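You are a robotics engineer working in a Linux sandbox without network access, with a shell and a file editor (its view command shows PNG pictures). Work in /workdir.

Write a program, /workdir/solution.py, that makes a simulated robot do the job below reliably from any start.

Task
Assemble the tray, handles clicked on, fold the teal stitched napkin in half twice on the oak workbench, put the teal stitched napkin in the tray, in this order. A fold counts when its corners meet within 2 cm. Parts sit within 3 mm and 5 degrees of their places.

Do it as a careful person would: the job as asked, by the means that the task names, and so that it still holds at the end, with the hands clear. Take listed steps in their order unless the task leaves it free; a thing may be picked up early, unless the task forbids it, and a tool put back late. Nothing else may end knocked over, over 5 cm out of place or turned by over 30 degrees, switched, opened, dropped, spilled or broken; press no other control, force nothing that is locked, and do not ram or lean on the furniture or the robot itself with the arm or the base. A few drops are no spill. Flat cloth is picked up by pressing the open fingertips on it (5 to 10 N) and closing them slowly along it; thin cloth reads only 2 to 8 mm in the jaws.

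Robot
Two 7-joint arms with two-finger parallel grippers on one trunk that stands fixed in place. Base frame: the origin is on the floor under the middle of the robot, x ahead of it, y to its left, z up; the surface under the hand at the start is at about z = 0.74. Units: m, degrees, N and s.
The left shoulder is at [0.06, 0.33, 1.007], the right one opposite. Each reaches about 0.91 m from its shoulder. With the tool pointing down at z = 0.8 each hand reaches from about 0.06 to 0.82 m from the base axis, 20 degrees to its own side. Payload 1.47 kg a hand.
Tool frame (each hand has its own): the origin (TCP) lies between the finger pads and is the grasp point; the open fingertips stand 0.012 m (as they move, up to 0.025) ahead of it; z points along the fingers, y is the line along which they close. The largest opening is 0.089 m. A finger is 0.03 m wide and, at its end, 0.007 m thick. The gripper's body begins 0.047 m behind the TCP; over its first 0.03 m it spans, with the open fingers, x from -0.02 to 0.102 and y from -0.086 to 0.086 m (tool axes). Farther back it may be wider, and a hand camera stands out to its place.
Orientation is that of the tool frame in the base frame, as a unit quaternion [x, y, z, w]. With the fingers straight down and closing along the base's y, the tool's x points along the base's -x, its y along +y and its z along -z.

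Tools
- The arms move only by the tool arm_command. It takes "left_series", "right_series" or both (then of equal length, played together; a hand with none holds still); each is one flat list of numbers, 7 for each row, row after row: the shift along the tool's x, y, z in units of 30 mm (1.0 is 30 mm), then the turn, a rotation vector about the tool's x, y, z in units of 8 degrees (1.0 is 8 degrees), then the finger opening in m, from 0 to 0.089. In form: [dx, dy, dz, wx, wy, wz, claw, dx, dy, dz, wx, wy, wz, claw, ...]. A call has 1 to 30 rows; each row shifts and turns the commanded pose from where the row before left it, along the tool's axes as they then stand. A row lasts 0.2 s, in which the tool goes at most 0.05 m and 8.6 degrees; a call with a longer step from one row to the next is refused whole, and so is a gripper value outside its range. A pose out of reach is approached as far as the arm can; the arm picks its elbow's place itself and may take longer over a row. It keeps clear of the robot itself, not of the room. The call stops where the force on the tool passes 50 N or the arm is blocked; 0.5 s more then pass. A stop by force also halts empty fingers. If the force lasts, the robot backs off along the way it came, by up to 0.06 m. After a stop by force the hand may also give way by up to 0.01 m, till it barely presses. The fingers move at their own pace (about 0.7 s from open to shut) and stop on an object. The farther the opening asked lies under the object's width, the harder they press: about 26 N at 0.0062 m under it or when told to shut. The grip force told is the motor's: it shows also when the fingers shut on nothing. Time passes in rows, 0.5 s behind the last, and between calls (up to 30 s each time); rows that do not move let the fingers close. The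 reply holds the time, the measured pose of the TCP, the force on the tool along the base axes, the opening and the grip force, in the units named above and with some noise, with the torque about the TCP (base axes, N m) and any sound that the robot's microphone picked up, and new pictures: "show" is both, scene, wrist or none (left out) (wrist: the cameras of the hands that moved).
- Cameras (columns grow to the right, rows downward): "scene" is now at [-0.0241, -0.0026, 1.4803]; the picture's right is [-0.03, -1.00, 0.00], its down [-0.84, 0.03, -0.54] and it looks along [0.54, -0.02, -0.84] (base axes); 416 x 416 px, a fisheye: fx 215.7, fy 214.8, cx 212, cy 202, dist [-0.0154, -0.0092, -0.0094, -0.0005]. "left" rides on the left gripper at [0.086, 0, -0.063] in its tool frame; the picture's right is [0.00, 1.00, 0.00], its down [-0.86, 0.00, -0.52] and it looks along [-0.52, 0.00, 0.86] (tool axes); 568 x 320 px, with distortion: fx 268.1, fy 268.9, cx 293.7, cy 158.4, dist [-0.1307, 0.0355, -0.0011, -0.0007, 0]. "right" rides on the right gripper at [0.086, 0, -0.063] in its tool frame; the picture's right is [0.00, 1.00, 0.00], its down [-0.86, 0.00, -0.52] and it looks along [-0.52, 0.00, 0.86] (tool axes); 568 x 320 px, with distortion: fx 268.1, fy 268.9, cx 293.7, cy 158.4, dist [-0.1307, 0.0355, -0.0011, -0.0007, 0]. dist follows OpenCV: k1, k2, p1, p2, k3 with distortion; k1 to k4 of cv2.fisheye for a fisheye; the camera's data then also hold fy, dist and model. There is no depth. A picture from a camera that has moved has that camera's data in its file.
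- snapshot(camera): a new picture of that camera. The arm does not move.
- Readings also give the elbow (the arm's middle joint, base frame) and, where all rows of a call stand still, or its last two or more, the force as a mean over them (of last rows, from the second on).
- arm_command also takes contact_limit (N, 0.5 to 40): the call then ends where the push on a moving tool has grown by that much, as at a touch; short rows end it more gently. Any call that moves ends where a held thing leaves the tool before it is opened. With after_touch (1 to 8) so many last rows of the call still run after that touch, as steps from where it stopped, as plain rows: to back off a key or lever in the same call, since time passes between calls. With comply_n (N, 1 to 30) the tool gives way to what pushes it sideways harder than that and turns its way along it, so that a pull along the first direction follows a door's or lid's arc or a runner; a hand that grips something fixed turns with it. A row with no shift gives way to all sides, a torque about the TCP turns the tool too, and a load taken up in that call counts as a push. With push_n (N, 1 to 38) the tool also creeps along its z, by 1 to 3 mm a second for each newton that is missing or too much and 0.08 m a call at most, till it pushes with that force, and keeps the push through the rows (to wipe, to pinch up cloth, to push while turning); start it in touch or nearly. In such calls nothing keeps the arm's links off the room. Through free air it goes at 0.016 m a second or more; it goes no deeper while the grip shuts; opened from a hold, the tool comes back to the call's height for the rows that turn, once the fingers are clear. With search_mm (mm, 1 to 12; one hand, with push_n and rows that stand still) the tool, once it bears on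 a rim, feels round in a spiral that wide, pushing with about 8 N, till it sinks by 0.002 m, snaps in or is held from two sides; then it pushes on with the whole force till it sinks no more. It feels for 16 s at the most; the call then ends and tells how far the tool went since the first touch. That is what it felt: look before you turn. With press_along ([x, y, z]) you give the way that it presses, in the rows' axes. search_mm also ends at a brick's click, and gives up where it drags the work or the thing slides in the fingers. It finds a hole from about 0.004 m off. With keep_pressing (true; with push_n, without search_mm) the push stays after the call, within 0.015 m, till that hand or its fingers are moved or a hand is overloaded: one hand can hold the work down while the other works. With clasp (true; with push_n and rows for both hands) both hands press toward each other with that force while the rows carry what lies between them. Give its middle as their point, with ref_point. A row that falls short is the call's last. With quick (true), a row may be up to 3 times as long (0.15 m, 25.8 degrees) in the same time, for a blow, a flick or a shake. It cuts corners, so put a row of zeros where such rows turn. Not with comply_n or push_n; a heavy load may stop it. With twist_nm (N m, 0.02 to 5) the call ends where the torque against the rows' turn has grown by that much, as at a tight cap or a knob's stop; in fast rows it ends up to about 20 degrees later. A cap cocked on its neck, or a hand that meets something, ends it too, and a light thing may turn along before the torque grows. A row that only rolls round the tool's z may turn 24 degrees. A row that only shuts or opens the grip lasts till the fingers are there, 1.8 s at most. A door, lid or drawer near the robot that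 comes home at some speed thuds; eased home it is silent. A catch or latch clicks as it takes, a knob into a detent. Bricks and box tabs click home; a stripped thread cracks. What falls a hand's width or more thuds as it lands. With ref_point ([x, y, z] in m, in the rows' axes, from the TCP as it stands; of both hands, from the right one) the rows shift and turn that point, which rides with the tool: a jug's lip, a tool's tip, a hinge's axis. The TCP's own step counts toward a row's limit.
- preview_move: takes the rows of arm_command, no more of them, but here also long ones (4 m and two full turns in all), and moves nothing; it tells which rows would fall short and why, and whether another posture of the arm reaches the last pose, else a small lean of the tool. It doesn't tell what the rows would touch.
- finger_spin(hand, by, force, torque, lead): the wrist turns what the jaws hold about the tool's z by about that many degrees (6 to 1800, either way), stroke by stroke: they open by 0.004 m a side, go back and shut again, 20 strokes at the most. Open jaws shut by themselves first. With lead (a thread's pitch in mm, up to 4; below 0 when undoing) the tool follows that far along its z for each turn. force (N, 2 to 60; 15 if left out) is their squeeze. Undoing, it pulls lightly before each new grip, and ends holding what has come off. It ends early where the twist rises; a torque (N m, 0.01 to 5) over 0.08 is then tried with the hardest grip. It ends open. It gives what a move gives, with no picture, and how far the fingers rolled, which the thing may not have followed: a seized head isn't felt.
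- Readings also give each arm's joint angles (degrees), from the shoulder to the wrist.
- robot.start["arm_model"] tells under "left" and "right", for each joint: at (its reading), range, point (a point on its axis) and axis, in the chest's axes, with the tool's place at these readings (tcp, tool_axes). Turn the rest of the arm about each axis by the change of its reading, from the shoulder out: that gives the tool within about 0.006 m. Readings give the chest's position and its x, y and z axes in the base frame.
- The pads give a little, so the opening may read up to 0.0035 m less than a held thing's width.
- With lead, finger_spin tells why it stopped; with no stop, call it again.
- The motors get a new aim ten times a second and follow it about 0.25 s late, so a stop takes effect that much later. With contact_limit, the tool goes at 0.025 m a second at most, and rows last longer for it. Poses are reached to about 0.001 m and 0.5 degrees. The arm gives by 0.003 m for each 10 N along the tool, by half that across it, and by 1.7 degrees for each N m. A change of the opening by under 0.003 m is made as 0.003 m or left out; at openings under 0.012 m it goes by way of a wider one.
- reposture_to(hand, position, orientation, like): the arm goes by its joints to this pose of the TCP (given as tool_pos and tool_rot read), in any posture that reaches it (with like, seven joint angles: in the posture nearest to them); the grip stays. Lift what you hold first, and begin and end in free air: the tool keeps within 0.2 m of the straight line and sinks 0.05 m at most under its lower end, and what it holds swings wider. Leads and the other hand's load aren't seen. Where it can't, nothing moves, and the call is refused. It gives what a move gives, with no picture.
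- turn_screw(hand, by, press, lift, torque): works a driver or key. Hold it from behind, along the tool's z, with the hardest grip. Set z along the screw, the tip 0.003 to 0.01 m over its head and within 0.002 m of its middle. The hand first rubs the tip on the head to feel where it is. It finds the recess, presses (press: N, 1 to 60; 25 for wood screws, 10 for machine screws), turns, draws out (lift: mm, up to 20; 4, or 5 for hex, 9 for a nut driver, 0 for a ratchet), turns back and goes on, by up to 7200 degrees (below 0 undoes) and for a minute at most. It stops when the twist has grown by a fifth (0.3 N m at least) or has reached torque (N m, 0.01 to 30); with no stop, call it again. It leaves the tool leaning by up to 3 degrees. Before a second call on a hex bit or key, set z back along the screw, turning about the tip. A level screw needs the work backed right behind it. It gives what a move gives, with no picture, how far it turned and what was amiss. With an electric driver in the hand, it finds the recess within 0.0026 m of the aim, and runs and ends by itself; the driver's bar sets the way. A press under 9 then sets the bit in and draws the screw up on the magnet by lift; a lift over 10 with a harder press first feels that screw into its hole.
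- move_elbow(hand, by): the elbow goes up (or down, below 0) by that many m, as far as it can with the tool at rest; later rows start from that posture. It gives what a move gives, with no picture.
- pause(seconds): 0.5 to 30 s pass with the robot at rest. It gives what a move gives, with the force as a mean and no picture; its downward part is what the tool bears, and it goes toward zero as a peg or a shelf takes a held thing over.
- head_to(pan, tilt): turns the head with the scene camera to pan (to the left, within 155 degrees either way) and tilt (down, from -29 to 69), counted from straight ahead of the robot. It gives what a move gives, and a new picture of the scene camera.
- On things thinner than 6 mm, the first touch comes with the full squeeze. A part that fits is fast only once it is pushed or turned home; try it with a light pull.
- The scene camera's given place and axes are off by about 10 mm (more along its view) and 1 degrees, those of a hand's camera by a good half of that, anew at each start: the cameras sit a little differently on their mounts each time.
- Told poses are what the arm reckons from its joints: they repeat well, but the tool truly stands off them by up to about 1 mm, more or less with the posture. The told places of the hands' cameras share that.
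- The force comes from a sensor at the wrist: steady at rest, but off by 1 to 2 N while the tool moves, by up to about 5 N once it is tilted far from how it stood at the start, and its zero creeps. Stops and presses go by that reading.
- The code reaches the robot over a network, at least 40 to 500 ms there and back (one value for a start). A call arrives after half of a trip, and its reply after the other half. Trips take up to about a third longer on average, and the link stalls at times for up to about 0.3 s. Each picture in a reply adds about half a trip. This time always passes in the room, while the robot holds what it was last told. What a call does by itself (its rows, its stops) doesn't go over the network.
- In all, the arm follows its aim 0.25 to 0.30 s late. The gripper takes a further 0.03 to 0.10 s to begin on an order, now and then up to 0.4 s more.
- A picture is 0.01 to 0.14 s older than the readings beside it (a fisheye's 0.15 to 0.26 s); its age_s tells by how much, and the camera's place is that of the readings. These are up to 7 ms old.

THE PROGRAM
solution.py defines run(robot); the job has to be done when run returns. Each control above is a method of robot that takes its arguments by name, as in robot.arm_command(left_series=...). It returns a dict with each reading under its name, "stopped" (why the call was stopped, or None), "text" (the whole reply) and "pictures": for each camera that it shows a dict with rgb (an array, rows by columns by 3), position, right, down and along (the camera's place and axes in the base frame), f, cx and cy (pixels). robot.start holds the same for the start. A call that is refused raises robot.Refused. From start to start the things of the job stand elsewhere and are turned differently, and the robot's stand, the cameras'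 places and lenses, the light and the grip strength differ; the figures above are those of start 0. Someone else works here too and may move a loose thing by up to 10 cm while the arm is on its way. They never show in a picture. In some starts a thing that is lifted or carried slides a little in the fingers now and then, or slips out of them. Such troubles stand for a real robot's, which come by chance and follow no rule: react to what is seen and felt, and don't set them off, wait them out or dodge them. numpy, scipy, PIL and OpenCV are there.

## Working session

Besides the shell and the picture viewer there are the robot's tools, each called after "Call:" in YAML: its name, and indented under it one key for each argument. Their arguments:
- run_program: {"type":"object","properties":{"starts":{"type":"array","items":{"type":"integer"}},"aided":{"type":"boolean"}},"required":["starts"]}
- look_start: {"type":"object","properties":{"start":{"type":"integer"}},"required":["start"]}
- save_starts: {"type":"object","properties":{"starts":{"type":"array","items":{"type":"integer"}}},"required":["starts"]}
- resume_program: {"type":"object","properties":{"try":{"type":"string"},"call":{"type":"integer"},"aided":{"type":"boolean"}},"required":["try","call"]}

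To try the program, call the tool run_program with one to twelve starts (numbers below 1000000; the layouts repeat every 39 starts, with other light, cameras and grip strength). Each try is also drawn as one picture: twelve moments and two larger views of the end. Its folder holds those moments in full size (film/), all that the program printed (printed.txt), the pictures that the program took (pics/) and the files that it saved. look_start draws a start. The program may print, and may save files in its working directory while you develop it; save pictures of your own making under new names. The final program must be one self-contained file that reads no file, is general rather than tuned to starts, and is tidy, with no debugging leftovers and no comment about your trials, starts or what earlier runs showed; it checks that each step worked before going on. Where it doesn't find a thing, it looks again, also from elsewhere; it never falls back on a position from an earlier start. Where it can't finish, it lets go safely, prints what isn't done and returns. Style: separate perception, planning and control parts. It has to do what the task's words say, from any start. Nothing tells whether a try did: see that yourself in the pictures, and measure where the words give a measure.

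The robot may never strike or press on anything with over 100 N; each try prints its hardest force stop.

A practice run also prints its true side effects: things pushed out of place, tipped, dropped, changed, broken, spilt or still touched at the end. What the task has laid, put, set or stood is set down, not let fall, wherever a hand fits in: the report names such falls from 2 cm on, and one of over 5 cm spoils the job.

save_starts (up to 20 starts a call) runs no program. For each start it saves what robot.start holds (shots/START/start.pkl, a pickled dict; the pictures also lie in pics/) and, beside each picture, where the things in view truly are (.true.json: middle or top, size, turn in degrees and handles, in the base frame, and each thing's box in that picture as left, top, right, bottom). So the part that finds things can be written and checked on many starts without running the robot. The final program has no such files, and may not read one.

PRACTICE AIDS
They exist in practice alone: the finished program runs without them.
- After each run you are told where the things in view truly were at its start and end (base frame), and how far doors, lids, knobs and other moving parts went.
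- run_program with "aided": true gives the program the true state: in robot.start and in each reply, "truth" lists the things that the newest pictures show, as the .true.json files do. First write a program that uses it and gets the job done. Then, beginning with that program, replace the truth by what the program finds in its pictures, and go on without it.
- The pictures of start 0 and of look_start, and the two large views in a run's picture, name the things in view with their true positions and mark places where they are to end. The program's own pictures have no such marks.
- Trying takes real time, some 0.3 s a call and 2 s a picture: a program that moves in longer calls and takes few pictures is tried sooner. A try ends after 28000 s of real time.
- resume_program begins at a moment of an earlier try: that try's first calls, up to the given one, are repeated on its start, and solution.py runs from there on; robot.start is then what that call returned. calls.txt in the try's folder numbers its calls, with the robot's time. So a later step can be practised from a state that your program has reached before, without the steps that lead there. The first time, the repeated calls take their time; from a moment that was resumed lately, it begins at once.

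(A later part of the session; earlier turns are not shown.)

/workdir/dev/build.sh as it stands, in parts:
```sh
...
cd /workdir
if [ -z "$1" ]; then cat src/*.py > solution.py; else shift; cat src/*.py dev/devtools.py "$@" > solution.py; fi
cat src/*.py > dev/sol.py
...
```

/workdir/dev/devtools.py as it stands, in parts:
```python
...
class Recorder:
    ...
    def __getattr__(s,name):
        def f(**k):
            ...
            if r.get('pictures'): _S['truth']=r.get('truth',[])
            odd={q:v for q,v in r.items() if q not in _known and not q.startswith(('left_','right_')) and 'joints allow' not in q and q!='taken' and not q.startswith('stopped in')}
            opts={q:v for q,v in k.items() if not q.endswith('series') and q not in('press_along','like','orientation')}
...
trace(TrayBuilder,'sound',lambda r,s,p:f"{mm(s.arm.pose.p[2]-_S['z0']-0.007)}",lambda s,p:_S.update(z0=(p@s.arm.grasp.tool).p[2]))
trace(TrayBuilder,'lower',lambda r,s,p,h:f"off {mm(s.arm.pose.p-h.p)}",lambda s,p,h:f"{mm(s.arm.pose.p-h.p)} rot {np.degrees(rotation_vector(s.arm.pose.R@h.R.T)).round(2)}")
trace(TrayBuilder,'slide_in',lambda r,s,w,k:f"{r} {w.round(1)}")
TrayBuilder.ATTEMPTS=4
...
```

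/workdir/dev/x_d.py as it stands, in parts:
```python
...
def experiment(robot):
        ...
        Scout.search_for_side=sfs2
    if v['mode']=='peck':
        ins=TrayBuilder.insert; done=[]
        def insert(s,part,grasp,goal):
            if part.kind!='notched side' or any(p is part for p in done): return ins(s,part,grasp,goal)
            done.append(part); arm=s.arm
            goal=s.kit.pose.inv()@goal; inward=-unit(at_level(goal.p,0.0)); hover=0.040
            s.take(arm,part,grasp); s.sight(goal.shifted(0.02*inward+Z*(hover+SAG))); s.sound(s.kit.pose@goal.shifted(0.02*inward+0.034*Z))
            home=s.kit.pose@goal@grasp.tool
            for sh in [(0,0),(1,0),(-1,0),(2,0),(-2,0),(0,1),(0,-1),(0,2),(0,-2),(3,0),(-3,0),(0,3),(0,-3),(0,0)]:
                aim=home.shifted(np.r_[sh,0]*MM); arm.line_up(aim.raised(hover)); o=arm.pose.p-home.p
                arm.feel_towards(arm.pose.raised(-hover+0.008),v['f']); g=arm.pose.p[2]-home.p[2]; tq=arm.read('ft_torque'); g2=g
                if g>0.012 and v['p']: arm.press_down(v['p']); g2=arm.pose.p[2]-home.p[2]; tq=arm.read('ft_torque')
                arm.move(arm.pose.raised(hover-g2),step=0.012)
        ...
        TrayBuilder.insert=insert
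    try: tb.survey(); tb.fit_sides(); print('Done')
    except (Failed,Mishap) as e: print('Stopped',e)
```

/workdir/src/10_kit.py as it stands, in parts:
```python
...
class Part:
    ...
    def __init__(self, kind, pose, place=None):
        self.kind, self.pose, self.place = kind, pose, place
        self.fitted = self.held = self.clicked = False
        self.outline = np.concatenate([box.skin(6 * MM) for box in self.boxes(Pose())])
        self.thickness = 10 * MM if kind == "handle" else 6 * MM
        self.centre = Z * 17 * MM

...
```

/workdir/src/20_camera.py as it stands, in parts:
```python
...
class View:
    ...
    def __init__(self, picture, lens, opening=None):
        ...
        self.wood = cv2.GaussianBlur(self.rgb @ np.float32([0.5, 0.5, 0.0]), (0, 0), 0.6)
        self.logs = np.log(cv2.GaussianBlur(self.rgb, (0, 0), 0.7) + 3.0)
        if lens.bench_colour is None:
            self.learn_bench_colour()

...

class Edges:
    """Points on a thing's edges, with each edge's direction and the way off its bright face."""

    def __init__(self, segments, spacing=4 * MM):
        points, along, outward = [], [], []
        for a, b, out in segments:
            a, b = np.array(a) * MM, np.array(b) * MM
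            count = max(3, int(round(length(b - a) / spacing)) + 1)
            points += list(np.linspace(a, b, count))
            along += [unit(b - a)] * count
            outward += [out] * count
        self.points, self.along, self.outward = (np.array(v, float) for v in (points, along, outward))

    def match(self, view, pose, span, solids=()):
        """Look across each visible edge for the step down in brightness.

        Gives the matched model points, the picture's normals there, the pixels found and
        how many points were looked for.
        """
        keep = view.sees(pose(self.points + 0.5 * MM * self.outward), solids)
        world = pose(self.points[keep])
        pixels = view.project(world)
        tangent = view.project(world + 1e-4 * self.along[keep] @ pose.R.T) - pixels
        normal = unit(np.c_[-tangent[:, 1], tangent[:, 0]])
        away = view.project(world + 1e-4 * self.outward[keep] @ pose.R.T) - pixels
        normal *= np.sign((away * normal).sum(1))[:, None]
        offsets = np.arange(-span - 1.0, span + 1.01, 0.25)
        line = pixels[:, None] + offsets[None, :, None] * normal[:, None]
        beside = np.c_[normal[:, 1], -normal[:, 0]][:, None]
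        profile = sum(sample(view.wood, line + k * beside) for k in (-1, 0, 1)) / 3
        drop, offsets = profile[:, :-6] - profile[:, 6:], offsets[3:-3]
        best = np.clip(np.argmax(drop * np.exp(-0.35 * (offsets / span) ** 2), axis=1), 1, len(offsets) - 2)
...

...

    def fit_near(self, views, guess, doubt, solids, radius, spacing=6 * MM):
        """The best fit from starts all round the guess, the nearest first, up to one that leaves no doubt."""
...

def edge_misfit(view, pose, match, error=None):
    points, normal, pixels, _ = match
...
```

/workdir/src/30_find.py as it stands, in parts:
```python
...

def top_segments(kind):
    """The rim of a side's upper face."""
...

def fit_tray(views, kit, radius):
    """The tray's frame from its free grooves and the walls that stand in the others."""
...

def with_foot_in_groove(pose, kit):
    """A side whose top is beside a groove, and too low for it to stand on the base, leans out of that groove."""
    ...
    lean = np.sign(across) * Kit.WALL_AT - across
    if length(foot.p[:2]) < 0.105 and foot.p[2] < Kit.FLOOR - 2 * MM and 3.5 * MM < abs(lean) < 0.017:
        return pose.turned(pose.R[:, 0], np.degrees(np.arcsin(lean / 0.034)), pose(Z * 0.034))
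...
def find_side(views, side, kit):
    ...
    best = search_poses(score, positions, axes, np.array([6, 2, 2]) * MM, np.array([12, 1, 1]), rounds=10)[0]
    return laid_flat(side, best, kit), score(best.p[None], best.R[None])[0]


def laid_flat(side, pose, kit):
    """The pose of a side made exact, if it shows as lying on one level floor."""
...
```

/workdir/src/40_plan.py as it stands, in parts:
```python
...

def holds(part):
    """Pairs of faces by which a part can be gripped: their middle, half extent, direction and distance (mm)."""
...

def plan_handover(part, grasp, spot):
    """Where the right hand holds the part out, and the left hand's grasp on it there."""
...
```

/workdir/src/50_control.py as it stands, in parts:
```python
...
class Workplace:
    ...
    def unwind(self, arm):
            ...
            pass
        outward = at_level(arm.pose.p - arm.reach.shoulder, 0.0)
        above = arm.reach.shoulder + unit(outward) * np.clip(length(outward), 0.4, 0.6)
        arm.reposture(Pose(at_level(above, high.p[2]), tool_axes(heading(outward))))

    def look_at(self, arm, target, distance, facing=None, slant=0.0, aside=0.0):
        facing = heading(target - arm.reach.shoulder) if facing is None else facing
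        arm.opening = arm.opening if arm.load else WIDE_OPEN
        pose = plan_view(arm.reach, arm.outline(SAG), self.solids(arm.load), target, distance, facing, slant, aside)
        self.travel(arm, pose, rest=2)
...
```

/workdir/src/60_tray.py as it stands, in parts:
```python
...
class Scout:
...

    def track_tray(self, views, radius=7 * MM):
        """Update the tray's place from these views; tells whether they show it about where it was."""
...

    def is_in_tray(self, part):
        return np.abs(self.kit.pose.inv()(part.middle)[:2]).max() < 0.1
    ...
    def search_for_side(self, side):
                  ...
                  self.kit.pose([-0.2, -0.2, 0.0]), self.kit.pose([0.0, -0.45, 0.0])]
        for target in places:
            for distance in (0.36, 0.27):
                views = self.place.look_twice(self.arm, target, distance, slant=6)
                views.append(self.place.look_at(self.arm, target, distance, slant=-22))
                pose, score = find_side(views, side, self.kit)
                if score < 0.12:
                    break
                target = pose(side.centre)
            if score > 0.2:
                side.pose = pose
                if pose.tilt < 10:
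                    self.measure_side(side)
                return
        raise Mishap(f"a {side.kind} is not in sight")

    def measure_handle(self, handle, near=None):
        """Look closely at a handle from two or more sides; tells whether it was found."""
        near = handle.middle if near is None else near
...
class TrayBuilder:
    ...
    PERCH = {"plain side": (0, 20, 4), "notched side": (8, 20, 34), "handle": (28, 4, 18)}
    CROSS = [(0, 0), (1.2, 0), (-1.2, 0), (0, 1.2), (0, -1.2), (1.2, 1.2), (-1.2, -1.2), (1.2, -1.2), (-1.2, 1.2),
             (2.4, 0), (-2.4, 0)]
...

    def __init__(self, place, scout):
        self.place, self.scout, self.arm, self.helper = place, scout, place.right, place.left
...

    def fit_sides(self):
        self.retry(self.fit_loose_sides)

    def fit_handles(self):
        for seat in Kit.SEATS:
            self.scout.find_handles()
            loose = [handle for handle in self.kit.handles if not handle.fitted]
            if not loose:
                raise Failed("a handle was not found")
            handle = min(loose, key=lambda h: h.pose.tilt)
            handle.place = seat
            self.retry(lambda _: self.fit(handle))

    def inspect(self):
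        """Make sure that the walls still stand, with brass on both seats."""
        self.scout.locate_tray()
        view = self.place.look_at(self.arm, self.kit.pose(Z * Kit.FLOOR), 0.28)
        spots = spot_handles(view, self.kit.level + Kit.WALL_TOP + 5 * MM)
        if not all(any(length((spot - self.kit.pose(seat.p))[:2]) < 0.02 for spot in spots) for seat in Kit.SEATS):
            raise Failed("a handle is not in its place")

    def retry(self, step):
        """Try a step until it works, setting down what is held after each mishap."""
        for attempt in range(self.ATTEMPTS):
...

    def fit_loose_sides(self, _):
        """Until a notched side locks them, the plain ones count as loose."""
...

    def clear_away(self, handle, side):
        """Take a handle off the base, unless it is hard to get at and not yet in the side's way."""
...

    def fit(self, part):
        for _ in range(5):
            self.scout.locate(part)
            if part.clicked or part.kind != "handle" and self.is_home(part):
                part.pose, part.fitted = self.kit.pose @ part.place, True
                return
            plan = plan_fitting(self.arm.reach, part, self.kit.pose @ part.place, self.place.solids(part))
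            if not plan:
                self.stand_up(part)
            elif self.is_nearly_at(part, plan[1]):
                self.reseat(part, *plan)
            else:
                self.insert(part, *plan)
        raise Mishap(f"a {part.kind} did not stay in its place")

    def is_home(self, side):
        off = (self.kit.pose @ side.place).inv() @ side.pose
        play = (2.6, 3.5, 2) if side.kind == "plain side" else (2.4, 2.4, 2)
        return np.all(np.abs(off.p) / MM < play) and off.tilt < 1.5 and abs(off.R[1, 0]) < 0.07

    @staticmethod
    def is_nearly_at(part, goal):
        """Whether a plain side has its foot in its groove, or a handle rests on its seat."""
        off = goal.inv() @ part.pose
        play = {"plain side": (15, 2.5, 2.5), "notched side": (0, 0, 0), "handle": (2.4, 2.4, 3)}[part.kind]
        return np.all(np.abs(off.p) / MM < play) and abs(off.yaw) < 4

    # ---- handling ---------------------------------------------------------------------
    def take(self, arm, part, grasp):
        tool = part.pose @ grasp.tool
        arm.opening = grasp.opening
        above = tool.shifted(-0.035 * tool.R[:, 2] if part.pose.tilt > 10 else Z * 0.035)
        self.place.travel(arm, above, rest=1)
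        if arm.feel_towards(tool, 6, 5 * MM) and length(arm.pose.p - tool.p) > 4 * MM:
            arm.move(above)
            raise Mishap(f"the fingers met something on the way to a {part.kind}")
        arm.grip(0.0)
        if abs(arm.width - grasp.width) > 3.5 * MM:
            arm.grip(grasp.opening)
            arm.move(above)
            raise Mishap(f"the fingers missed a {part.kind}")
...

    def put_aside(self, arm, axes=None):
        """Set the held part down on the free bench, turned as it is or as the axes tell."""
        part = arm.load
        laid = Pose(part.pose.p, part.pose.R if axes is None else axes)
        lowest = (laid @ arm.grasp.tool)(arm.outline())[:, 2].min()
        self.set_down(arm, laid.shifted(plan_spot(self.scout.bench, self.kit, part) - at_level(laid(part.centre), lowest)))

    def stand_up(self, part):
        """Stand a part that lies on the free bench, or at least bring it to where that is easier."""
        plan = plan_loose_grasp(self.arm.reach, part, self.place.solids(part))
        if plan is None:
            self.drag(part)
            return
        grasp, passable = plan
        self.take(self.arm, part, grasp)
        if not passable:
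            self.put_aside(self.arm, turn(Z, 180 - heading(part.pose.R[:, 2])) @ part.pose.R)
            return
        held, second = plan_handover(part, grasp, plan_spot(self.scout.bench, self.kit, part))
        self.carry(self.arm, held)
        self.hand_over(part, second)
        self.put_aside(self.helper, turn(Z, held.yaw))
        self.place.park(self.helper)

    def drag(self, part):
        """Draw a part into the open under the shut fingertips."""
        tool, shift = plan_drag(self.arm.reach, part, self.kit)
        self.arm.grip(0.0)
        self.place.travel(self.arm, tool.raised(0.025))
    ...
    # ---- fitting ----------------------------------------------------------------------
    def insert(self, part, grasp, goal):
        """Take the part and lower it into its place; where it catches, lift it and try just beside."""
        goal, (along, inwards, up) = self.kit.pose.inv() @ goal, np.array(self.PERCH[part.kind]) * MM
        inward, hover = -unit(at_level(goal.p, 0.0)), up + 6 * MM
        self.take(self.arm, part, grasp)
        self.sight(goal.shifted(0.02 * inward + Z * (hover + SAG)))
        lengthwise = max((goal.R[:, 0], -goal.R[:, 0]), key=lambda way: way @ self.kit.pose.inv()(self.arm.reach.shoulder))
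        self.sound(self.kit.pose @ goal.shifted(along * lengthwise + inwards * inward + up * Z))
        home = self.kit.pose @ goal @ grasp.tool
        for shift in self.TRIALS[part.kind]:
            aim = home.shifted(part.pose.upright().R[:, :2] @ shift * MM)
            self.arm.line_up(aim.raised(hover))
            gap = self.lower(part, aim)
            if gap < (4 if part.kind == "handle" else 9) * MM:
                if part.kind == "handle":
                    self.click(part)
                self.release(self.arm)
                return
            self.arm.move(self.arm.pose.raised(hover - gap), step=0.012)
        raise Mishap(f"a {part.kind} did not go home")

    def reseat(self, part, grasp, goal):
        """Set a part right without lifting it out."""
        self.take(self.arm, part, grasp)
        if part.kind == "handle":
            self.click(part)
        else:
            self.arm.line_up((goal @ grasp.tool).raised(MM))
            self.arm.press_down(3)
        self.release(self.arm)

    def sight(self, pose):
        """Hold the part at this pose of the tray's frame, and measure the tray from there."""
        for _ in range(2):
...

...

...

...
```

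View /workdir/dev/v.png

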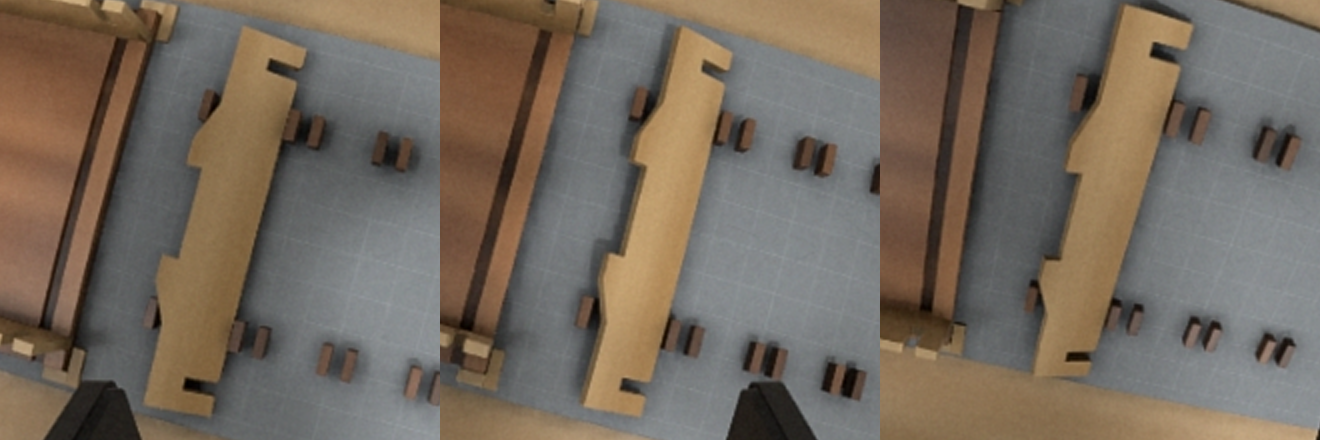

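```bash
cd /workdir && cat dev/sub.py && cp -r src dev/src_058 && cat > dev/ed1.py <<'E'
exec(open('/workdir/dev/sub.py').read())
f='src/20_camera.py'
sub(f,'''        self.logs = np.log(cv2.GaussianBlur(self.rgb, (0, 0), 0.7) + 3.0)
''','''        self.logs = np.log(cv2.GaussianBlur(self.rgb, (0, 0), 0.7) + 3.0)
        self.coolness = 50 * (self.logs[..., 2] - self.logs[..., 0])
''')
between(f,'class Edges:','        world = pose(self.points[keep])','''class Edges:
    """Points on a thing's edges, with each edge's direction and the way off its face.

    A segment is the rim of a bright face, or with a fourth entry, of a face that is cooler (1) or
    warmer (-1) in colour than what lies behind it.
    """

    def __init__(self, segments, spacing=4 * MM):
        points, along, outward, tints = [], [], [], []
        for a, b, out, *tint in segments:
            a, b = np.array(a) * MM, np.array(b) * MM
            count = max(3, int(round(length(b - a) / spacing)) + 1)
            points += list(np.linspace(a, b, count))
            along += [unit(b - a)] * count
            outward += [out] * count
            tints += (tint or [0]) * count
        self.points, self.along, self.outward, self.tints = (np.array(v, float) for v in (points, along, outward, tints))

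    def match(self, view, pose, span, solids=()):
        """Look across each visible edge for the step in brightness or colour.

        Gives the matched model points, the picture's normals there, the pixels found and
        how many points were looked for.
        """
        on_skyline = ((pose.inv()(view.eye) - self.points) * self.outward).sum(1) < 0.01
        keep = view.sees(pose(self.points + 0.5 * MM * self.outward), solids) & (on_skyline | (self.tints == 0))
''')
sub(f,'''        profile = sum(sample(view.wood, line + k * beside) for k in (-1, 0, 1)) / 3
''','''        wood, coolness = (sum(sample(image, line + k * beside) for k in (-1, 0, 1)) / 3 for image in (view.wood, view.coolness))
        profile = np.where(self.tints[keep, None], self.tints[keep, None] * coolness, wood)
''')
between(f,'    def fit_near(self','def edge_misfit','''    def fit_near(self, views, guess, doubt, solids, radii, sure=0.78, spacing=6 * MM):
        """The best fit from starts round the guess, along its x and y, the nearest first, up to one that is sure."""
        ticks = [np.arange(-(radius // spacing), radius // spacing + 1) * spacing for radius in radii]
        best, best_share = guess, 0.0
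        for x, y in sorted(itertools.product(*ticks), key=length):
            pose, share = self.fit(views, guess @ Pose([x, y, 0.0]), doubt, solids)
            if share > best_share + 0.05:
                best, best_share = pose, share
            if best_share > sure:
                break
        return best, best_share


''')
f='src/30_find.py'
sub(f,'''def top_segments(kind):''','''def rim_segments():
    """Where the blue board meets the bench, and the brown base the board."""
    for way in (-1, 1):
        yield (109.6 * way, -200, 6), (109.6 * way, 110, 6), (way, 0, 0), 1
        yield (97.6 * way, -76, 14), (97.6 * way, 76, 14), (way, 0, 0), -1
        yield (-76, 97.6 * way, 14), (76, 97.6 * way, 14), (0, way, 0), -1
    yield (-105, 114.6, 6), (105, 114.6, 6), (0, 1, 0), 1


def top_segments(kind):''')
between(f,'def fit_tray(','def with_foot_in_groove','''def fit_tray(views, kit, walls, radius):
    """The tray's frame from the rims of board and base, the free grooves and the walls that stand in the others."""
    to_kit = kit.pose.inv()
    segments = [(a, b, out) for a, b, out in groove_segments()
                if all(length(to_kit(side.pose.p) - np.add(a, b) * MM / 2) > 0.014 for side in kit.sides)]
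    for wall in walls:
        place = to_kit @ wall.pose
        segments += [(place(np.array(a) * MM) / MM, place(np.array(b) * MM) / MM, place.R @ out)
                     for a, b, out in top_segments(wall.kind)]
    fixed = [box for part in kit.parts if not part.fitted for box in part.boxes()]

    def solids(pose):
        return fixed + [box for part in kit.parts if part.fitted for box in part.boxes(pose @ to_kit @ part.pose)]
    edges = Edges([*segments, *rim_segments()])
    return edges.fit_near(views, kit.pose, (4, 4, 0.05, 0.01, 0.01, 2.5), solids, (radius, radius))


def fit_standing_side(views, side, kit):
    """The pose of a side that stands about where it is thought to, and the share of its edges that are found."""
    uprights, edges, doubt = kit.uprights(side), SIDE_TOPS[side.kind], (5, 4, 3, 0.01, 2, 3)

    def solids(pose):
        return uprights + side.boxes(pose)

    pose, share = edges.fit_near(views, side.pose.upright(), doubt, solids, (0.013, 0.013))
    if 0.4 < share < 0.92:
        pose, share = edges.fit_near(views, pose, doubt, solids, (0.05, 0.0), sure=0.92)
    floor = min(kit.level + np.array(Kit.LEVELS) * MM, key=lambda level: abs(level - MM - pose.p[2]))
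    if pose.tilt < 0.8 and abs(floor - MM - pose.p[2]) < 2.5 * MM:
        standing = Pose(at_level(pose.p, floor), pose.upright().R)
        pose, _ = edges.fit(views, standing, (2, 2, 0.01, 0.01, 0.01, 1), solids, (3, 2))
    return with_foot_in_groove(pose, kit), share


''')
sub(f,'''    if length(foot.p[:2]) < 0.105 and''','''    if length(foot.p[:2]) < 0.115 and''')
sub(f,'return laid_flat(side, best, kit),','return at_rest(side, best, kit),')
between(f,'def laid_flat(','# ====','''def at_rest(side, pose, kit):
    """The pose of a side made exact: flat on one level floor, or else rolled so that it lies as low as it can."""
    points, centre, face = pose(side.outline), pose(side.centre), pose.R[:, 1] * np.sign(pose.R[2, 1])
    floor = kit.floor_under(points).max()
    solids = [box for box in kit.solids(side) if box.distance(points).min() < 0.01]
    flat = pose.turned(np.cross(face, Z), angle_between(face, Z), centre)
    flat = flat.raised(floor + 3 * MM - flat.p[2])
    if (np.abs(points[:, 2] - floor - 3 * MM).max() < 6.5 * MM and kit.floor_under(centre) == floor
            and keeps_clear(flat(side.outline), solids, -2 * MM)):
        return flat
    changes = itertools.product(np.arange(-3.0, 3.1, 0.5), range(-14, 15, 2))
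    poses = (pose.turned(pose.R[:, 0], roll, centre).raised(rise * MM)
             for rise, roll in sorted(changes, key=lambda change: change[0] + 0.05 * abs(change[1])))
    return next((lower for lower in poses if keeps_clear(lower(side.outline), solids, -0.7 * MM)), kit.settled(side, pose))


''')
E
python3 dev/ed1.py; cat dev/t_fs.py
```

```text
def sub(f,a,b,n=1):
    f='/workdir/'+f; s=open(f).read(); assert s.count(a)>=1,(f,a[:60]); open(f,'w').write(s.replace(a,b) if n==0 else s.replace(a,b,n))
def between(f,a,b,new):
    f='/workdir/'+f; s=open(f).read(); i=s.index(a); j=s.index(b,i) if b else len(s); open(f,'w').write(s[:i]+new+s[j:])
exec(open('/workdir/dev/dv.py').read())
def setup(r,n):
    "kit with sides as the truth has them at picture n"
    kit=Kit(r.kit.pose); T=[t for t in r.meta[n]['truth'] if t['name']=='napkin tray']
    if T: kit=Kit(Pose(at_level(T[0]['centre'],r.kit.level),turn(Z,T[0]['yaw']+90)))
    return kit
r=Run('057_start26'); kit=setup(r,111)
for s in kit.sides[:3]: s.pose=kit.pose@s.place; s.fitted=True
for ns in ((111,113,115),(117,119,121)):
    t=time.time(); p,sc=find_side([r.view(n) for n in ns],kit.sides[3],kit); print(np.round(p(Z*0.021)*1000),p.yaw,p.tilt,sc,time.time()-t)
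r=Run('057_start35'); kit=setup(r,225); kit.sides[0].pose=kit.pose@kit.sides[0].place
for ns in ((225,227,229),(231,233,235)):
    t=time.time(); p,sc=find_side([r.view(n) for n in ns],kit.sides[1],kit); print(np.round(p(Z*0.017)*1000,1),p.yaw,p.tilt,sc,time.time()-t)
kit=setup(r,186); s=kit.sides[0]; s.pose=kit.pose@s.place
p,sh=fit_standing_side([r.view(184),r.view(186)],s,kit); print(np.round(p(Z*0.017)*1000,1),p.tilt,sh)
for name in ('1','12','17','22','24','9','3','30'):
    r=Run('057_start'+name,'handles'); n=[k for k,c in r.pics if c=='right'][-5:]; 
    for k in n[:3]:
        V=r.view(k); sp=spot_handles(V,r.kit.level+0.049); print(name,k,[[round(1000*min(length((q-r.kit.pose(seat.p))[:2]) for q in sp)) if sp else None for seat in Kit.SEATS]],end=' ')
    print()
```

```bash
cd /workdir && grep -n "track_tray\|locate_tray\|scout\.\|plan_spot" src/70_napkin.py; cat > dev/ed2.py <<'E'
exec(open('/workdir/dev/sub.py').read())
sub('src/10_kit.py','''        self.fitted = self.held = self.clicked = False
''','''        self.fitted = self.held = self.clicked = False
        self.misses = 0
''')
f='src/40_plan.py'
sub(f,'''def holds(part):''','''def plan_entry(kit, goal):
    """A notched side's pose over its place, shifted and turned to meet the slots of the plain sides as they stand."""
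    slots = [min(wall.pose([[-Kit.WALL_AT, 0, 0], [Kit.WALL_AT, 0, 0]]), key=lambda slot: length(slot - goal.p))
             for wall in kit.sides[:2]]
    rear, front = sorted(slots, key=lambda slot: slot @ goal.R[:, 0])
    return Pose(at_level((rear + front) / 2, goal.p[2]), turn(Z, heading(front - rear)))


class Aim:
    """How likely each offset (along, across) from the measured place is to be the one at which a part drops in."""

    def __init__(self):
        self.offsets = np.mgrid[-4:4.1:0.25, -4:4.1:0.25].reshape(2, -1).T * MM
        self.belief = np.exp(-0.5 * (length(self.offsets) / (1.3 * MM)) ** 2)

    def _fits(self, tried):
        """The chances that a try is right along the part, and across it."""
        return 0.03 + 0.87 * ramp(np.abs(self.offsets - tried), 1.3 * MM, 0.4 * MM).T

    def best(self):
        return max(self.offsets, key=lambda tried: self.belief @ self._fits(tried).prod(0))

    def learn(self, tried, ways_right):
        """Take in a miss; `ways_right` lists in how many of the two directions it may have been right."""
        along, across = self._fits(tried)
        chances = ((1 - along) * (1 - across), along + across - 2 * along * across)
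        self.belief *= sum(chances[count] for count in ways_right)


def holds(part):''')
between(f,'def plan_handover(',None,'''def plan_handover(part, grasp):
    """How the right hand holds the part out over a spot of the bench, and the left hand's grasp on it there."""
    held = Pose(Z * 0.06, turn(X, -0.55 * angle_between(-grasp.tool.R[:, 2], Z)))
    held = max((held, held.reversed()), key=lambda pose: (pose @ grasp.tool).p[2] - pose(part.centre)[2])
    if part.kind == "handle":
        return held, top_grasp(part, 0.0, 0 if held.R[0, 0] > 0 else 180, low=4 * MM)
    away = -np.sign(grasp.tool.R[0, 0])
    offset = grasp.tool(Z * 0.024)[0] + away * 0.07
    return held, top_grasp(part, offset, 0 if away > 0 else 180, low=14 * MM)


def plan_spot(bench, kit, part, needs):
    """A free place in the middle of the bench; `needs` pairs arms' reaches with tool poses counted from that place."""
    points, room = bench
    needed = 0.07 if part.kind == "handle" else 0.125
    for other in kit.parts:
        if other is not part:
            room = np.minimum(room, length((points - other.middle)[:, :2]) - (0.02 if other.kind == "handle" else 0.1))
    cost = length((points[:, :2] - [0.42, -0.06]) * [1.5, 1.0]) + 10 * np.maximum(needed - room, 0.0)
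    spots = [at_level(points[k], kit.level) for k in np.argsort(cost)[:1500:5]]
    return next((spot for spot in spots if all(reach.allows(tool.shifted(spot)) for reach, tool in needs)), spots[0])
''')
f='src/50_control.py'
between(f,'        outward = at_level(arm.pose.p - arm.reach.shoulder, 0.0)','    def look_at(','''        outward = at_level(arm.pose.p - arm.reach.shoulder, 0.0)
        above = arm.reach.shoulder + unit(outward) * np.clip(length(outward), 0.4, 0.6)
        try:
            arm.reposture(Pose(at_level(above, high.p[2]), tool_axes(heading(outward))))
        except Mishap:
            arm.reposture(self.parking(arm))

''')
f='src/60_tray.py'
between(f,'    def track_tray(','    def is_in_tray(','''    def track_tray(self, views, radius=7 * MM, by_walls=True):
        """Update the tray's place from these views; tells whether they show it about where it was."""
        pose, share = fit_tray(views, self.kit, [side for side in self.kit.sides if side.fitted and by_walls], radius)
        if share > 0.6:
            self.kit.move_to(pose)
        return share > 0.6

    def locate_tray(self):
        """Find the tray again; walls that no longer show in their places count as loose."""
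        for attempt in range(3):
            views = self.place.look_twice(self.arm, self.kit.pose(Z * Kit.FLOOR), 0.26)
            if self.track_tray(views, 0.02) or self.track_tray(views, 0.02, by_walls=False):
                break
            self.place.park(self.arm)
            view = self.place.overview(pan=(-5, -25, 15)[attempt])
            pose = spot_kit(view, self.kit.pose.p, 0.2, self.kit.pose.yaw + np.arange(-60.0, 61.0, 2.0))
            if pose:
                self.kit.move_to(pose)
                self.bench = free_bench(view, BENCH_LEVEL)
        else:
            raise Mishap("the tray is not in sight")
        for side in self.kit.sides:
            if side.fitted and not shows_side(views, side, self.kit):
                side.fitted = False
                raise Mishap(f"a {side.kind} has left its place")

''')
between(f,'        for target in places:','    def measure_handle(','''        for target in places:
            for distance in (0.36, 0.27):
                views = self.place.look_twice(self.arm, target, distance, slant=6)
                views.append(self.place.look_at(self.arm, target, distance, slant=-22))
                pose, score = find_side(views, side, self.kit)
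                if score < 0.3 or length(pose.p - self.kit.pose([0.0, -0.15, 0.0])) > 0.45:
                    break
                target = pose(side.centre)
            else:
                if score > 0.5:
                    side.pose = pose
                    if pose.tilt < 10:
                        self.measure_side(side)
                    return
        raise Mishap(f"a {side.kind} is not in sight")

''')
between(f,'    CROSS = [','    def __init__(self, place, scout)','''    TRIALS = {"plain side": 2, "notched side": 14, "handle": 5}

''')
between(f,'    def fit_sides(self)','    def inspect(','''    def fit_sides(self):
        def check_and_fit(_):
            for side in self.kit.sides:
                side.fitted = False
            self.fit_loose_sides()

        self.retry(check_and_fit)

    def fit_handles(self):
        def fit_handle_on_walls(_):
            self.fit_loose_sides()
            self.fit(handle)

        for seat in Kit.SEATS:
            self.scout.find_handles()
            loose = [handle for handle in self.kit.handles if not handle.fitted]
            if not loose:
                raise Failed("a handle was not found")
            handle = min(loose, key=lambda h: h.pose.tilt)
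            handle.place = seat
            self.retry(fit_handle_on_walls)

''')
between(f,'    def fit_loose_sides(','    def clear_away(','''    def fit_loose_sides(self):
        for side in self.kit.sides:
            if not side.fitted:
                for handle in self.kit.handles:
                    if not handle.fitted:
                        self.clear_away(handle, side)
                self.fit(side)

''')
between(f,'    def fit(self, part)','    def is_home(','''    def fit(self, part):
        for attempt in range(6):
            self.scout.locate(part)
            if part.clicked or part.kind != "handle" and self.is_home(part):
                self.accept(part)
                return
            if part.kind == "plain side" and self.take_out_notched_side():
                continue
            plan = plan_fitting(self.arm.reach, part, self.kit.pose @ part.place, self.place.solids(part))
            if not plan:
                self.stand_up(part)
            elif self.is_nearly_at(part, plan[1]) and attempt < 3:
                self.reseat(part, *plan)
            else:
                self.insert(part, *plan)
        raise Mishap(f"a {part.kind} did not stay in its place")

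    def accept(self, part):
        """Note that the part is in its place; until a notched side locks it, a plain one may be off along its groove."""
        home = self.kit.pose @ part.place
        slip = home.inv()(part.pose.p)[0] if part.kind == "plain side" else 0.0
        part.pose, part.fitted = home @ Pose(slip * X), True
        if part.kind == "notched side":
            for wall in self.kit.sides[:2]:
                wall.pose = self.kit.pose @ wall.place

    def take_out_notched_side(self):
        """Take away a notched side that is in the way of the plain ones; tells whether there was one."""
        for side in self.kit.sides[:1:-1]:
            if self.scout.is_in_tray(side):
                side.fitted = False
                self.scout.locate(side)
            if self.scout.is_in_tray(side):
                plan = plan_fitting(self.arm.reach, side, side.pose.upright(), self.place.solids(side))
                if plan:
                    self.take(self.arm, side, plan[0])
                    self.unwedge(side)
                    self.put_aside(self.arm, side.pose.upright().R)
                else:
                    self.stand_up(side)
                return True
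        return False

''')
sub(f,'"plain side": (15, 2.5, 2.5)','"plain side": (45, 2.5, 2.5)')
between(f,'    def put_aside(','    def drag(','''    def put_aside(self, arm, axes=None):
        """Set the held part down on the free bench, turned as it is or as the axes tell."""
        part = arm.load
        laid = Pose(R=part.pose.R if axes is None else axes)
        laid = laid.shifted(-at_level(laid(part.centre), (laid @ arm.grasp.tool)(arm.outline())[:, 2].min()))
        self.set_down(arm, laid.shifted(plan_spot(self.scout.bench, self.kit, part, [(arm.reach, laid @ arm.grasp.tool)])))

    def stand_up(self, part):
        """Stand a part that lies on the free bench, or at least bring it to where that is easier."""
        plan = plan_loose_grasp(self.arm.reach, part, self.place.solids(part)) if part.misses < 2 else None
        part.misses = part.misses + 1 if plan else 0
        if plan is None:
            self.drag(part)
            return
        grasp, passable = plan
        self.take(self.arm, part, grasp)
        part.misses = 0
        if not passable:
            self.put_aside(self.arm, turn(Z, 180 - heading(part.pose.R[:, 2])) @ part.pose.R)
            return
        held, second = plan_handover(part, grasp)
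        needs = [(self.arm.reach, held @ grasp.tool), (self.helper.reach, held @ second.tool)]
        self.carry(self.arm, held.shifted(plan_spot(self.scout.bench, self.kit, part, needs)))
        self.hand_over(part, second)
        self.put_aside(self.helper, turn(Z, held.yaw))
        self.place.park(self.helper)

''')
between(f,'    def insert(','    def sight(','''    def insert(self, part, grasp, goal):
        """Take the part and lower it into its place; where it catches, lift it and try just beside."""
        goal, (along, inwards, up) = self.kit.pose.inv() @ goal, np.array(self.PERCH[part.kind]) * MM
        inward, hover, is_notched = -unit(at_level(goal.p, 0.0)), up + 6 * MM, part.kind == "notched side"
        self.take(self.arm, part, grasp)
        if is_notched:
            self.unwedge(part)
        self.sight(goal.shifted(0.02 * inward + Z * (hover + SAG)))
        lengthwise = max((goal.R[:, 0], -goal.R[:, 0]), key=lambda way: way @ self.kit.pose.inv()(self.arm.reach.shoulder))
        perch, home = self.kit.pose @ goal.shifted(along * lengthwise + inwards * inward + up * Z), self.kit.pose @ goal
        entry, aim = plan_entry(self.kit, home) if is_notched else home, Aim()
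        self.sound(perch)
        for _ in range(self.TRIALS[part.kind]):
            self.arm.line_up(entry @ Pose([*aim.best(), hover]) @ grasp.tool)
            gap = self.thread(part, home) if is_notched else self.lower(part, home)
            if gap < (4 if part.kind == "handle" else 10) * MM:
                if part.kind == "handle":
                    self.click(part)
                self.release(self.arm)
                return
            aim.learn(entry.inv()(part.pose.p)[:2], (0, 1) if not is_notched else (1,) if gap < 0.025 else (0,))
            self.arm.move(self.arm.pose.raised(hover - gap), step=0.012)
            if is_notched and min(abs(gap - 0.017), abs(gap - 0.034)) > 2.5 * MM:
                self.sound(perch)
        raise Mishap(f"a {part.kind} did not go home")

    def reseat(self, part, grasp, goal):
        """Set a part right without lifting it out."""
        self.take(self.arm, part, grasp)
        if part.kind == "handle":
            self.click(part)
        else:
            self.arm.feel_towards((goal @ grasp.tool).raised(MM), 4, 2 * MM)
            self.arm.press_down(3)
        self.release(self.arm)

    def unwedge(self, side):
        """Level a held notched side that hangs askew in the slots, as it would draw the plain sides out with it."""
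        if self.scout.is_in_tray(side) and 1.5 < side.pose.tilt < 10:
            level = side.pose.upright().raised(Kit.WALL_AT * abs(side.pose.R[2, 0]))
            self.arm.move(level @ self.arm.grasp.tool, step=2 * MM)

''')
sub(f,'''to learn how low it hangs in the fingers."""''','''to level it and to learn how low it hangs in the fingers."""''')
between(f,'    def lower(','    def slide_in(','''    def gap(self, part, home):
        """How far the held part is above its place."""
        return (self.arm.pose @ self.arm.grasp.tool.inv()).p[2] - home.p[2]

    def thread(self, side, home):
        """Lower a notched side through the slots, too gently for it to turn in the fingers, and on into its groove."""
        while self.gap(side, home) > 0.012:
            if self.arm.feel_towards(self.arm.pose.raised(0.01 - self.gap(side, home)), 2.5, 0.8 * MM):
                caught_at = self.gap(side, home)
                self.arm.press_down(3)
                if self.gap(side, home) > max(caught_at - 1.5 * MM, 0.012):
                    return self.gap(side, home)
        return self.lower(side, home)

    def lower(self, part, home):
        """Lower the held part as far as it goes; gives how far it stays above its place."""
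        along, across, _ = home.R.T
        for _ in range(5):
            self.arm.feel_towards(self.arm.pose.raised(-self.gap(part, home) - 3 * MM), 5)
            caught_at = self.gap(part, home)
            self.arm.press_down(8 if caught_at < 9 * MM else 5)
            if not (4 if part.kind == "handle" else 2) * MM < self.gap(part, home) < 0.025:
                break
            if self.gap(part, home) < caught_at - 2 * MM:
                continue
            way = along if caught_at > 0.014 else across
            if not self.slide_in(way if way @ (home.p - part.pose.p) > 0 else -way):
                break
        return self.gap(part, home)

''')
sub(f,'''    def slide_in(self, way, strokes):
        """Slide the held part to and fro (mm) under''','''    def slide_in(self, way):
        """Slide the held part to and fro under''')
sub(f,'for stroke in strokes:','for stroke in (2, -4, 6, -8, 4):')
sub(f,'self.gap(part, home)','self.gap(home)',0); sub(f,'self.gap(side, home)','self.gap(home)',0); sub(f,'def gap(self, part, home)','def gap(self, home)')
sub('src/30_find.py','''def fit_standing_side(''','''def shows_side(views, side, kit):
    """Whether the top of a side is seen where it is thought to be."""
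    return SIDE_TOPS[side.kind].fit(views, side.pose, (1, 1, 1, 0.01, 0.5, 0.5), lambda _: kit.uprights(), (3, 2))[1] > 0.45


def fit_standing_side(''')
f='dev/devtools.py'
sub(f,'''trace(TrayBuilder,'lower',lambda r,s,p,h:f"off {mm(s.arm.pose.p-h.p)}",lambda s,p,h:f"{mm(s.arm.pose.p-h.p)} rot {np.degrees(rotation_vector(s.arm.pose.R@h.R.T)).round(2)}")''','''for _n in('lower','thread'): trace(TrayBuilder,_n,lambda r,s,p,h:f"off {mm(p.pose.p-h.p)} tq {np.round(s.arm.read('ft_torque'),2).tolist()}",lambda s,p,h:f"{mm(p.pose.p-h.p)} rot {np.degrees(rotation_vector(p.pose.R@h.R.T)).round(2)}")
trace(None,'plan_entry',lambda r,k,g:f"{mm(r.p-g.p)} {wrap(r.yaw-g.yaw):.2f}")
_ss=shows_side
def shows_side(views,side,kit):
    print('shows_side',side.kind,round(SIDE_TOPS[side.kind].fit(views, side.pose, (1, 1, 1, 0.01, 0.5, 0.5), lambda _: kit.uprights(), (3, 2))[1],2)); return _ss(views,side,kit)''')
sub(f,"lambda r,s,w,k:f\"{r} {w.round(1)}\"","lambda r,s,w:f\"{r} {w.round(1)}\"")
sub(f,"and not q.startswith('stopped in')}","and not q.startswith(('stopped in','stops so'))}")
E
python3 dev/ed2.py && dev/build.sh dev && cat > dev/t4.py <<'E'
exec(open('/workdir/dev/dv.py').read())
def truthkit(r,n):
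    T=r.truth(n,'napkin tray')[0]; return Kit(Pose(at_level(T['centre'],r.kit.level),turn(Z,T['yaw']+90)))
# 31: both plain sides loose near their grooves
r=Run('058_start31'); kit=Kit(r.kit.pose)
for s in kit.sides[:2]: s.pose=kit.pose@s.place
for dx in(0,5,-6):
    k0=kit.pose; kit.move_to(r.kit.pose.shifted([dx*MM,0,0])); t=time.time(); p,sh=fit_tray([r.view(114),r.view(116)],kit,[],7*MM); print('31',dx,(p.p-r.kit.pose.p)*1000,round(p.yaw,2),round(sh,2),round(time.time()-t,2))
r=Run('058_start11')
for ns,i in(((256,258),0),((272,274),1)):
    kit=Kit(r.kit.pose)
    for s in kit.sides[:2]: s.pose=kit.pose@s.place
    t=time.time(); p,sh=fit_standing_side([r.view(n) for n in ns],kit.sides[i],kit); print('11',p.p*1000,sh,[t['centre'] for t in r.truth(ns[1],'plain')],time.time()-t)
r=Run('058_start17'); kit=Kit(r.kit.pose)
for s in kit.sides[:3]: s.pose=kit.pose@s.place; s.fitted=True
V=[r.view(371),r.view(373)]
for w in(kit.sides[:3],[]): p,sh=fit_tray(V,kit,w,0.02); print('17',(p.p-kit.pose.p)*1000,sh)
kit.move_to(p); print([round(SIDE_TOPS[s.kind].fit(V,s.pose,(1,1,1,.01,.5,.5),lambda _:kit.uprights(),(3,2))[1],2) for s in kit.sides[:3]])
r=Run('058_start4'); kit=Kit(r.kit.pose)
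for s in kit.sides[:3]: s.pose=kit.pose@s.place
for n in(325,344,365,386):
    kit.move_to(truthkit(r,n).pose) if r.truth(n,'napkin tray') else 0
    t=time.time(); p,sc=find_side([r.view(k) for k,c in r.pics if k<=n and c=='right'][-3:],kit.sides[3],kit); print('4',p(Z*.021)*1000,round(p.tilt,1),round(sc,2),[(t['centre'],t['tilt']) for t in r.truth(n,'notched') if t['tilt']>20],round(time.time()-t,1))
for name in ('1','12','17','22','24','9','3','30'):
    r=Run('057_start'+name,'handles'); kit=r.kit
    for s in kit.sides: s.pose=kit.pose@s.place; s.fitted=True
    kit.handles=[Part('handle',kit.pose@s) for s in Kit.SEATS]
    V=[r.view(k) for k,c in r.pics if c=='right'][-5:-3]
    p,sh=fit_tray(V,kit,kit.sides,0.02); d=(p.p-kit.pose.p)*1000; kit.move_to(p)
    print(name,d,round(sh,2),[round(SIDE_TOPS[s.kind].fit(V,s.pose,(1,1,1,.01,.5,.5),lambda _:kit.uprights(),(3,2))[1],2) for s in kit.sides])
E
python3 dev/t4.py
```

```text
77:        self.scout.locate_tray()
206:        self.scout.track_tray([arm.look()])
31 0 [ 0.34  0.59 -0.04] 0.21 0.91 0.13
31 5 [ 0.46  0.59 -0.01] 0.18 0.92 0.12
31 -6 [ 0.34  0.59 -0.04] 0.21 0.91 0.12
11 [721.41  43.02 750.83] 0.9852941176470589 [[0.722, 0.043, 0.767], [0.555, 0.037, 0.767]] 0.44740748405456543
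11 [554.96  44.28 750.83] 0.9950248756218906 [[0.722, 0.043, 0.767], [0.555, 0.044, 0.767]] 0.3984529972076416
17 [-0.61 -1.81  0.01] 0.6146496815286624
17 [-0.58 -1.79 -0.01] 0.8892171344165436
[np.float64(0.27), np.float64(0.87), np.float64(0.07)]
4 [ 586.76 -183.97  758.6 ] 66.8 1.17 [([0.587, -0.184, 0.756], 69)] 2.5
4 [ 588.43 -184.92  758.07] 66.4 1.18 [([0.589, -0.185, 0.756], 70)] 1.8
4 [ 590.12 -186.6   754.01] 77.1 1.16 [([0.59, -0.187, 0.756], 70)] 2.0
4 [ 592.04 -183.97  758.66] 67.3 1.17 [([0.592, -0.184, 0.757], 67)] 2.1
1 [ 0.05 -0.09  0.11] 0.85 [np.float64(0.96), np.float64(0.91), np.float64(0.88), np.float64(0.9)]
12 [-0.24 -0.02 -0.1 ] 0.86 [np.float64(0.97), np.float64(0.96), np.float64(0.92), np.float64(0.96)]
17 [-0.14 -0.26 -0.02] 0.82 [np.float64(0.95), np.float64(0.88), np.float64(0.94), np.float64(0.78)]
22 [-0.04 -0.27  0.06] 0.87 [np.float64(0.94), np.float64(0.95), np.float64(0.91), np.float64(0.92)]
24 [-0.06  0.16  0.08] 0.87 [np.float64(0.97), np.float64(0.91), np.float64(0.9), np.float64(0.94)]
9 [-0.25  1.02  0.15] 0.87 [np.float64(0.93), np.float64(0.91), np.float64(0.96), np.float64(0.9)]
3 [-0.36  0.38 -0.03] 0.79 [np.float64(0.94), np.float64(0.95), np.float64(0.78), np.float64(0.92)]
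30 [ 0.08 -0.35  0.08] 0.92 [np.float64(0.94), np.float64(0.95), np.float64(0.96), np.float64(0.85)]
```

```bash
cd /workdir && cat > dev/ed3.py <<'E'
exec(open('/workdir/dev/sub.py').read())
sub('src/60_tray.py','''        if not all(any(length((spot - self.kit.pose(seat.p))[:2]) < 0.02 for spot in spots) for seat in Kit.SEATS):
''','''        if not all(side.fitted for side in self.kit.sides):
            raise Failed("a side is not in its place")
        if not all(any(length((spot - self.kit.pose(seat.p))[:2]) < 0.02 for spot in spots) for seat in Kit.SEATS):
''')
between('dev/x_d.py',"    if v['mode']=='peck':","    try: tb.survey()",'''    if v['mode']=='peck':
        pe=plan_entry; ih=TrayBuilder.is_home; cnt={}
        def pe2(kit,goal):
            e=rng.normal(0,v.get('sd',1.2),2); print('ERR',e.round(1)); return pe(kit,goal)@Pose([*(e*MM),0])
        globals()['plan_entry']=pe2
        def ih2(s,p):
            r=ih(s,p)
            if r and p.kind=='notched side' and not getattr(p,'ok',False):
                cnt[id(p)]=cnt.get(id(p),0)+1; p.ok=cnt[id(p)]>=v.get('rep',3); return p.ok
            return r
        TrayBuilder.is_home=ih2
''')
E
python3 dev/ed3.py; dev/build.sh dev dev/x_d.py; for i in 1 2 3 4 5 6; do echo "mode='peck',seed=$i,att=4"; done > dev/queue.txt; cat > dev/pk.sh <<'E'
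#!/bin/bash
for d in /workdir/runs/$1_start*; do python3 - $d <<'P'
import sys,re
d=sys.argv[1]; out=[]
for l in open(d+'/log.txt'):
    m=re.match(r'\[(\d+) \d+\] (.*)',l)
    if not m: continue
    n,t=m.groups(); t=t.replace(', ',',')
    if t.startswith('ERR'): out.append(f"\n  [{n}]e{','.join(t[5:-1].split())}")
    elif t.startswith('< plan_entry') and len(sys.argv)>2: out.append(f"\n  [{n}]")
    elif t.startswith('< thread'):
        o=eval(re.search(r'off (\[.*?\])',t).group(1)); out.append(f"({o[0]:.1f},{o[1]:.1f}){o[2]:.0f}")
    elif t.startswith('< slide_in'): out.append('s'+t.split()[2][0])
    elif t.startswith(('Mishap','Stopped','CRASH','Done')): out.append(f"[{n}]"+t[:40])
    elif t.startswith('< is_home'): out.append(t.split()[2][0]+t.split()[3][0]+(t.split()[5].split(',')[0][1:] if 'True plain' in t else ''))
print(d.split('start')[1]+':',' '.join(out))
P
done
E
chmod +x dev/pk.sh
```

```text
(no output)
```

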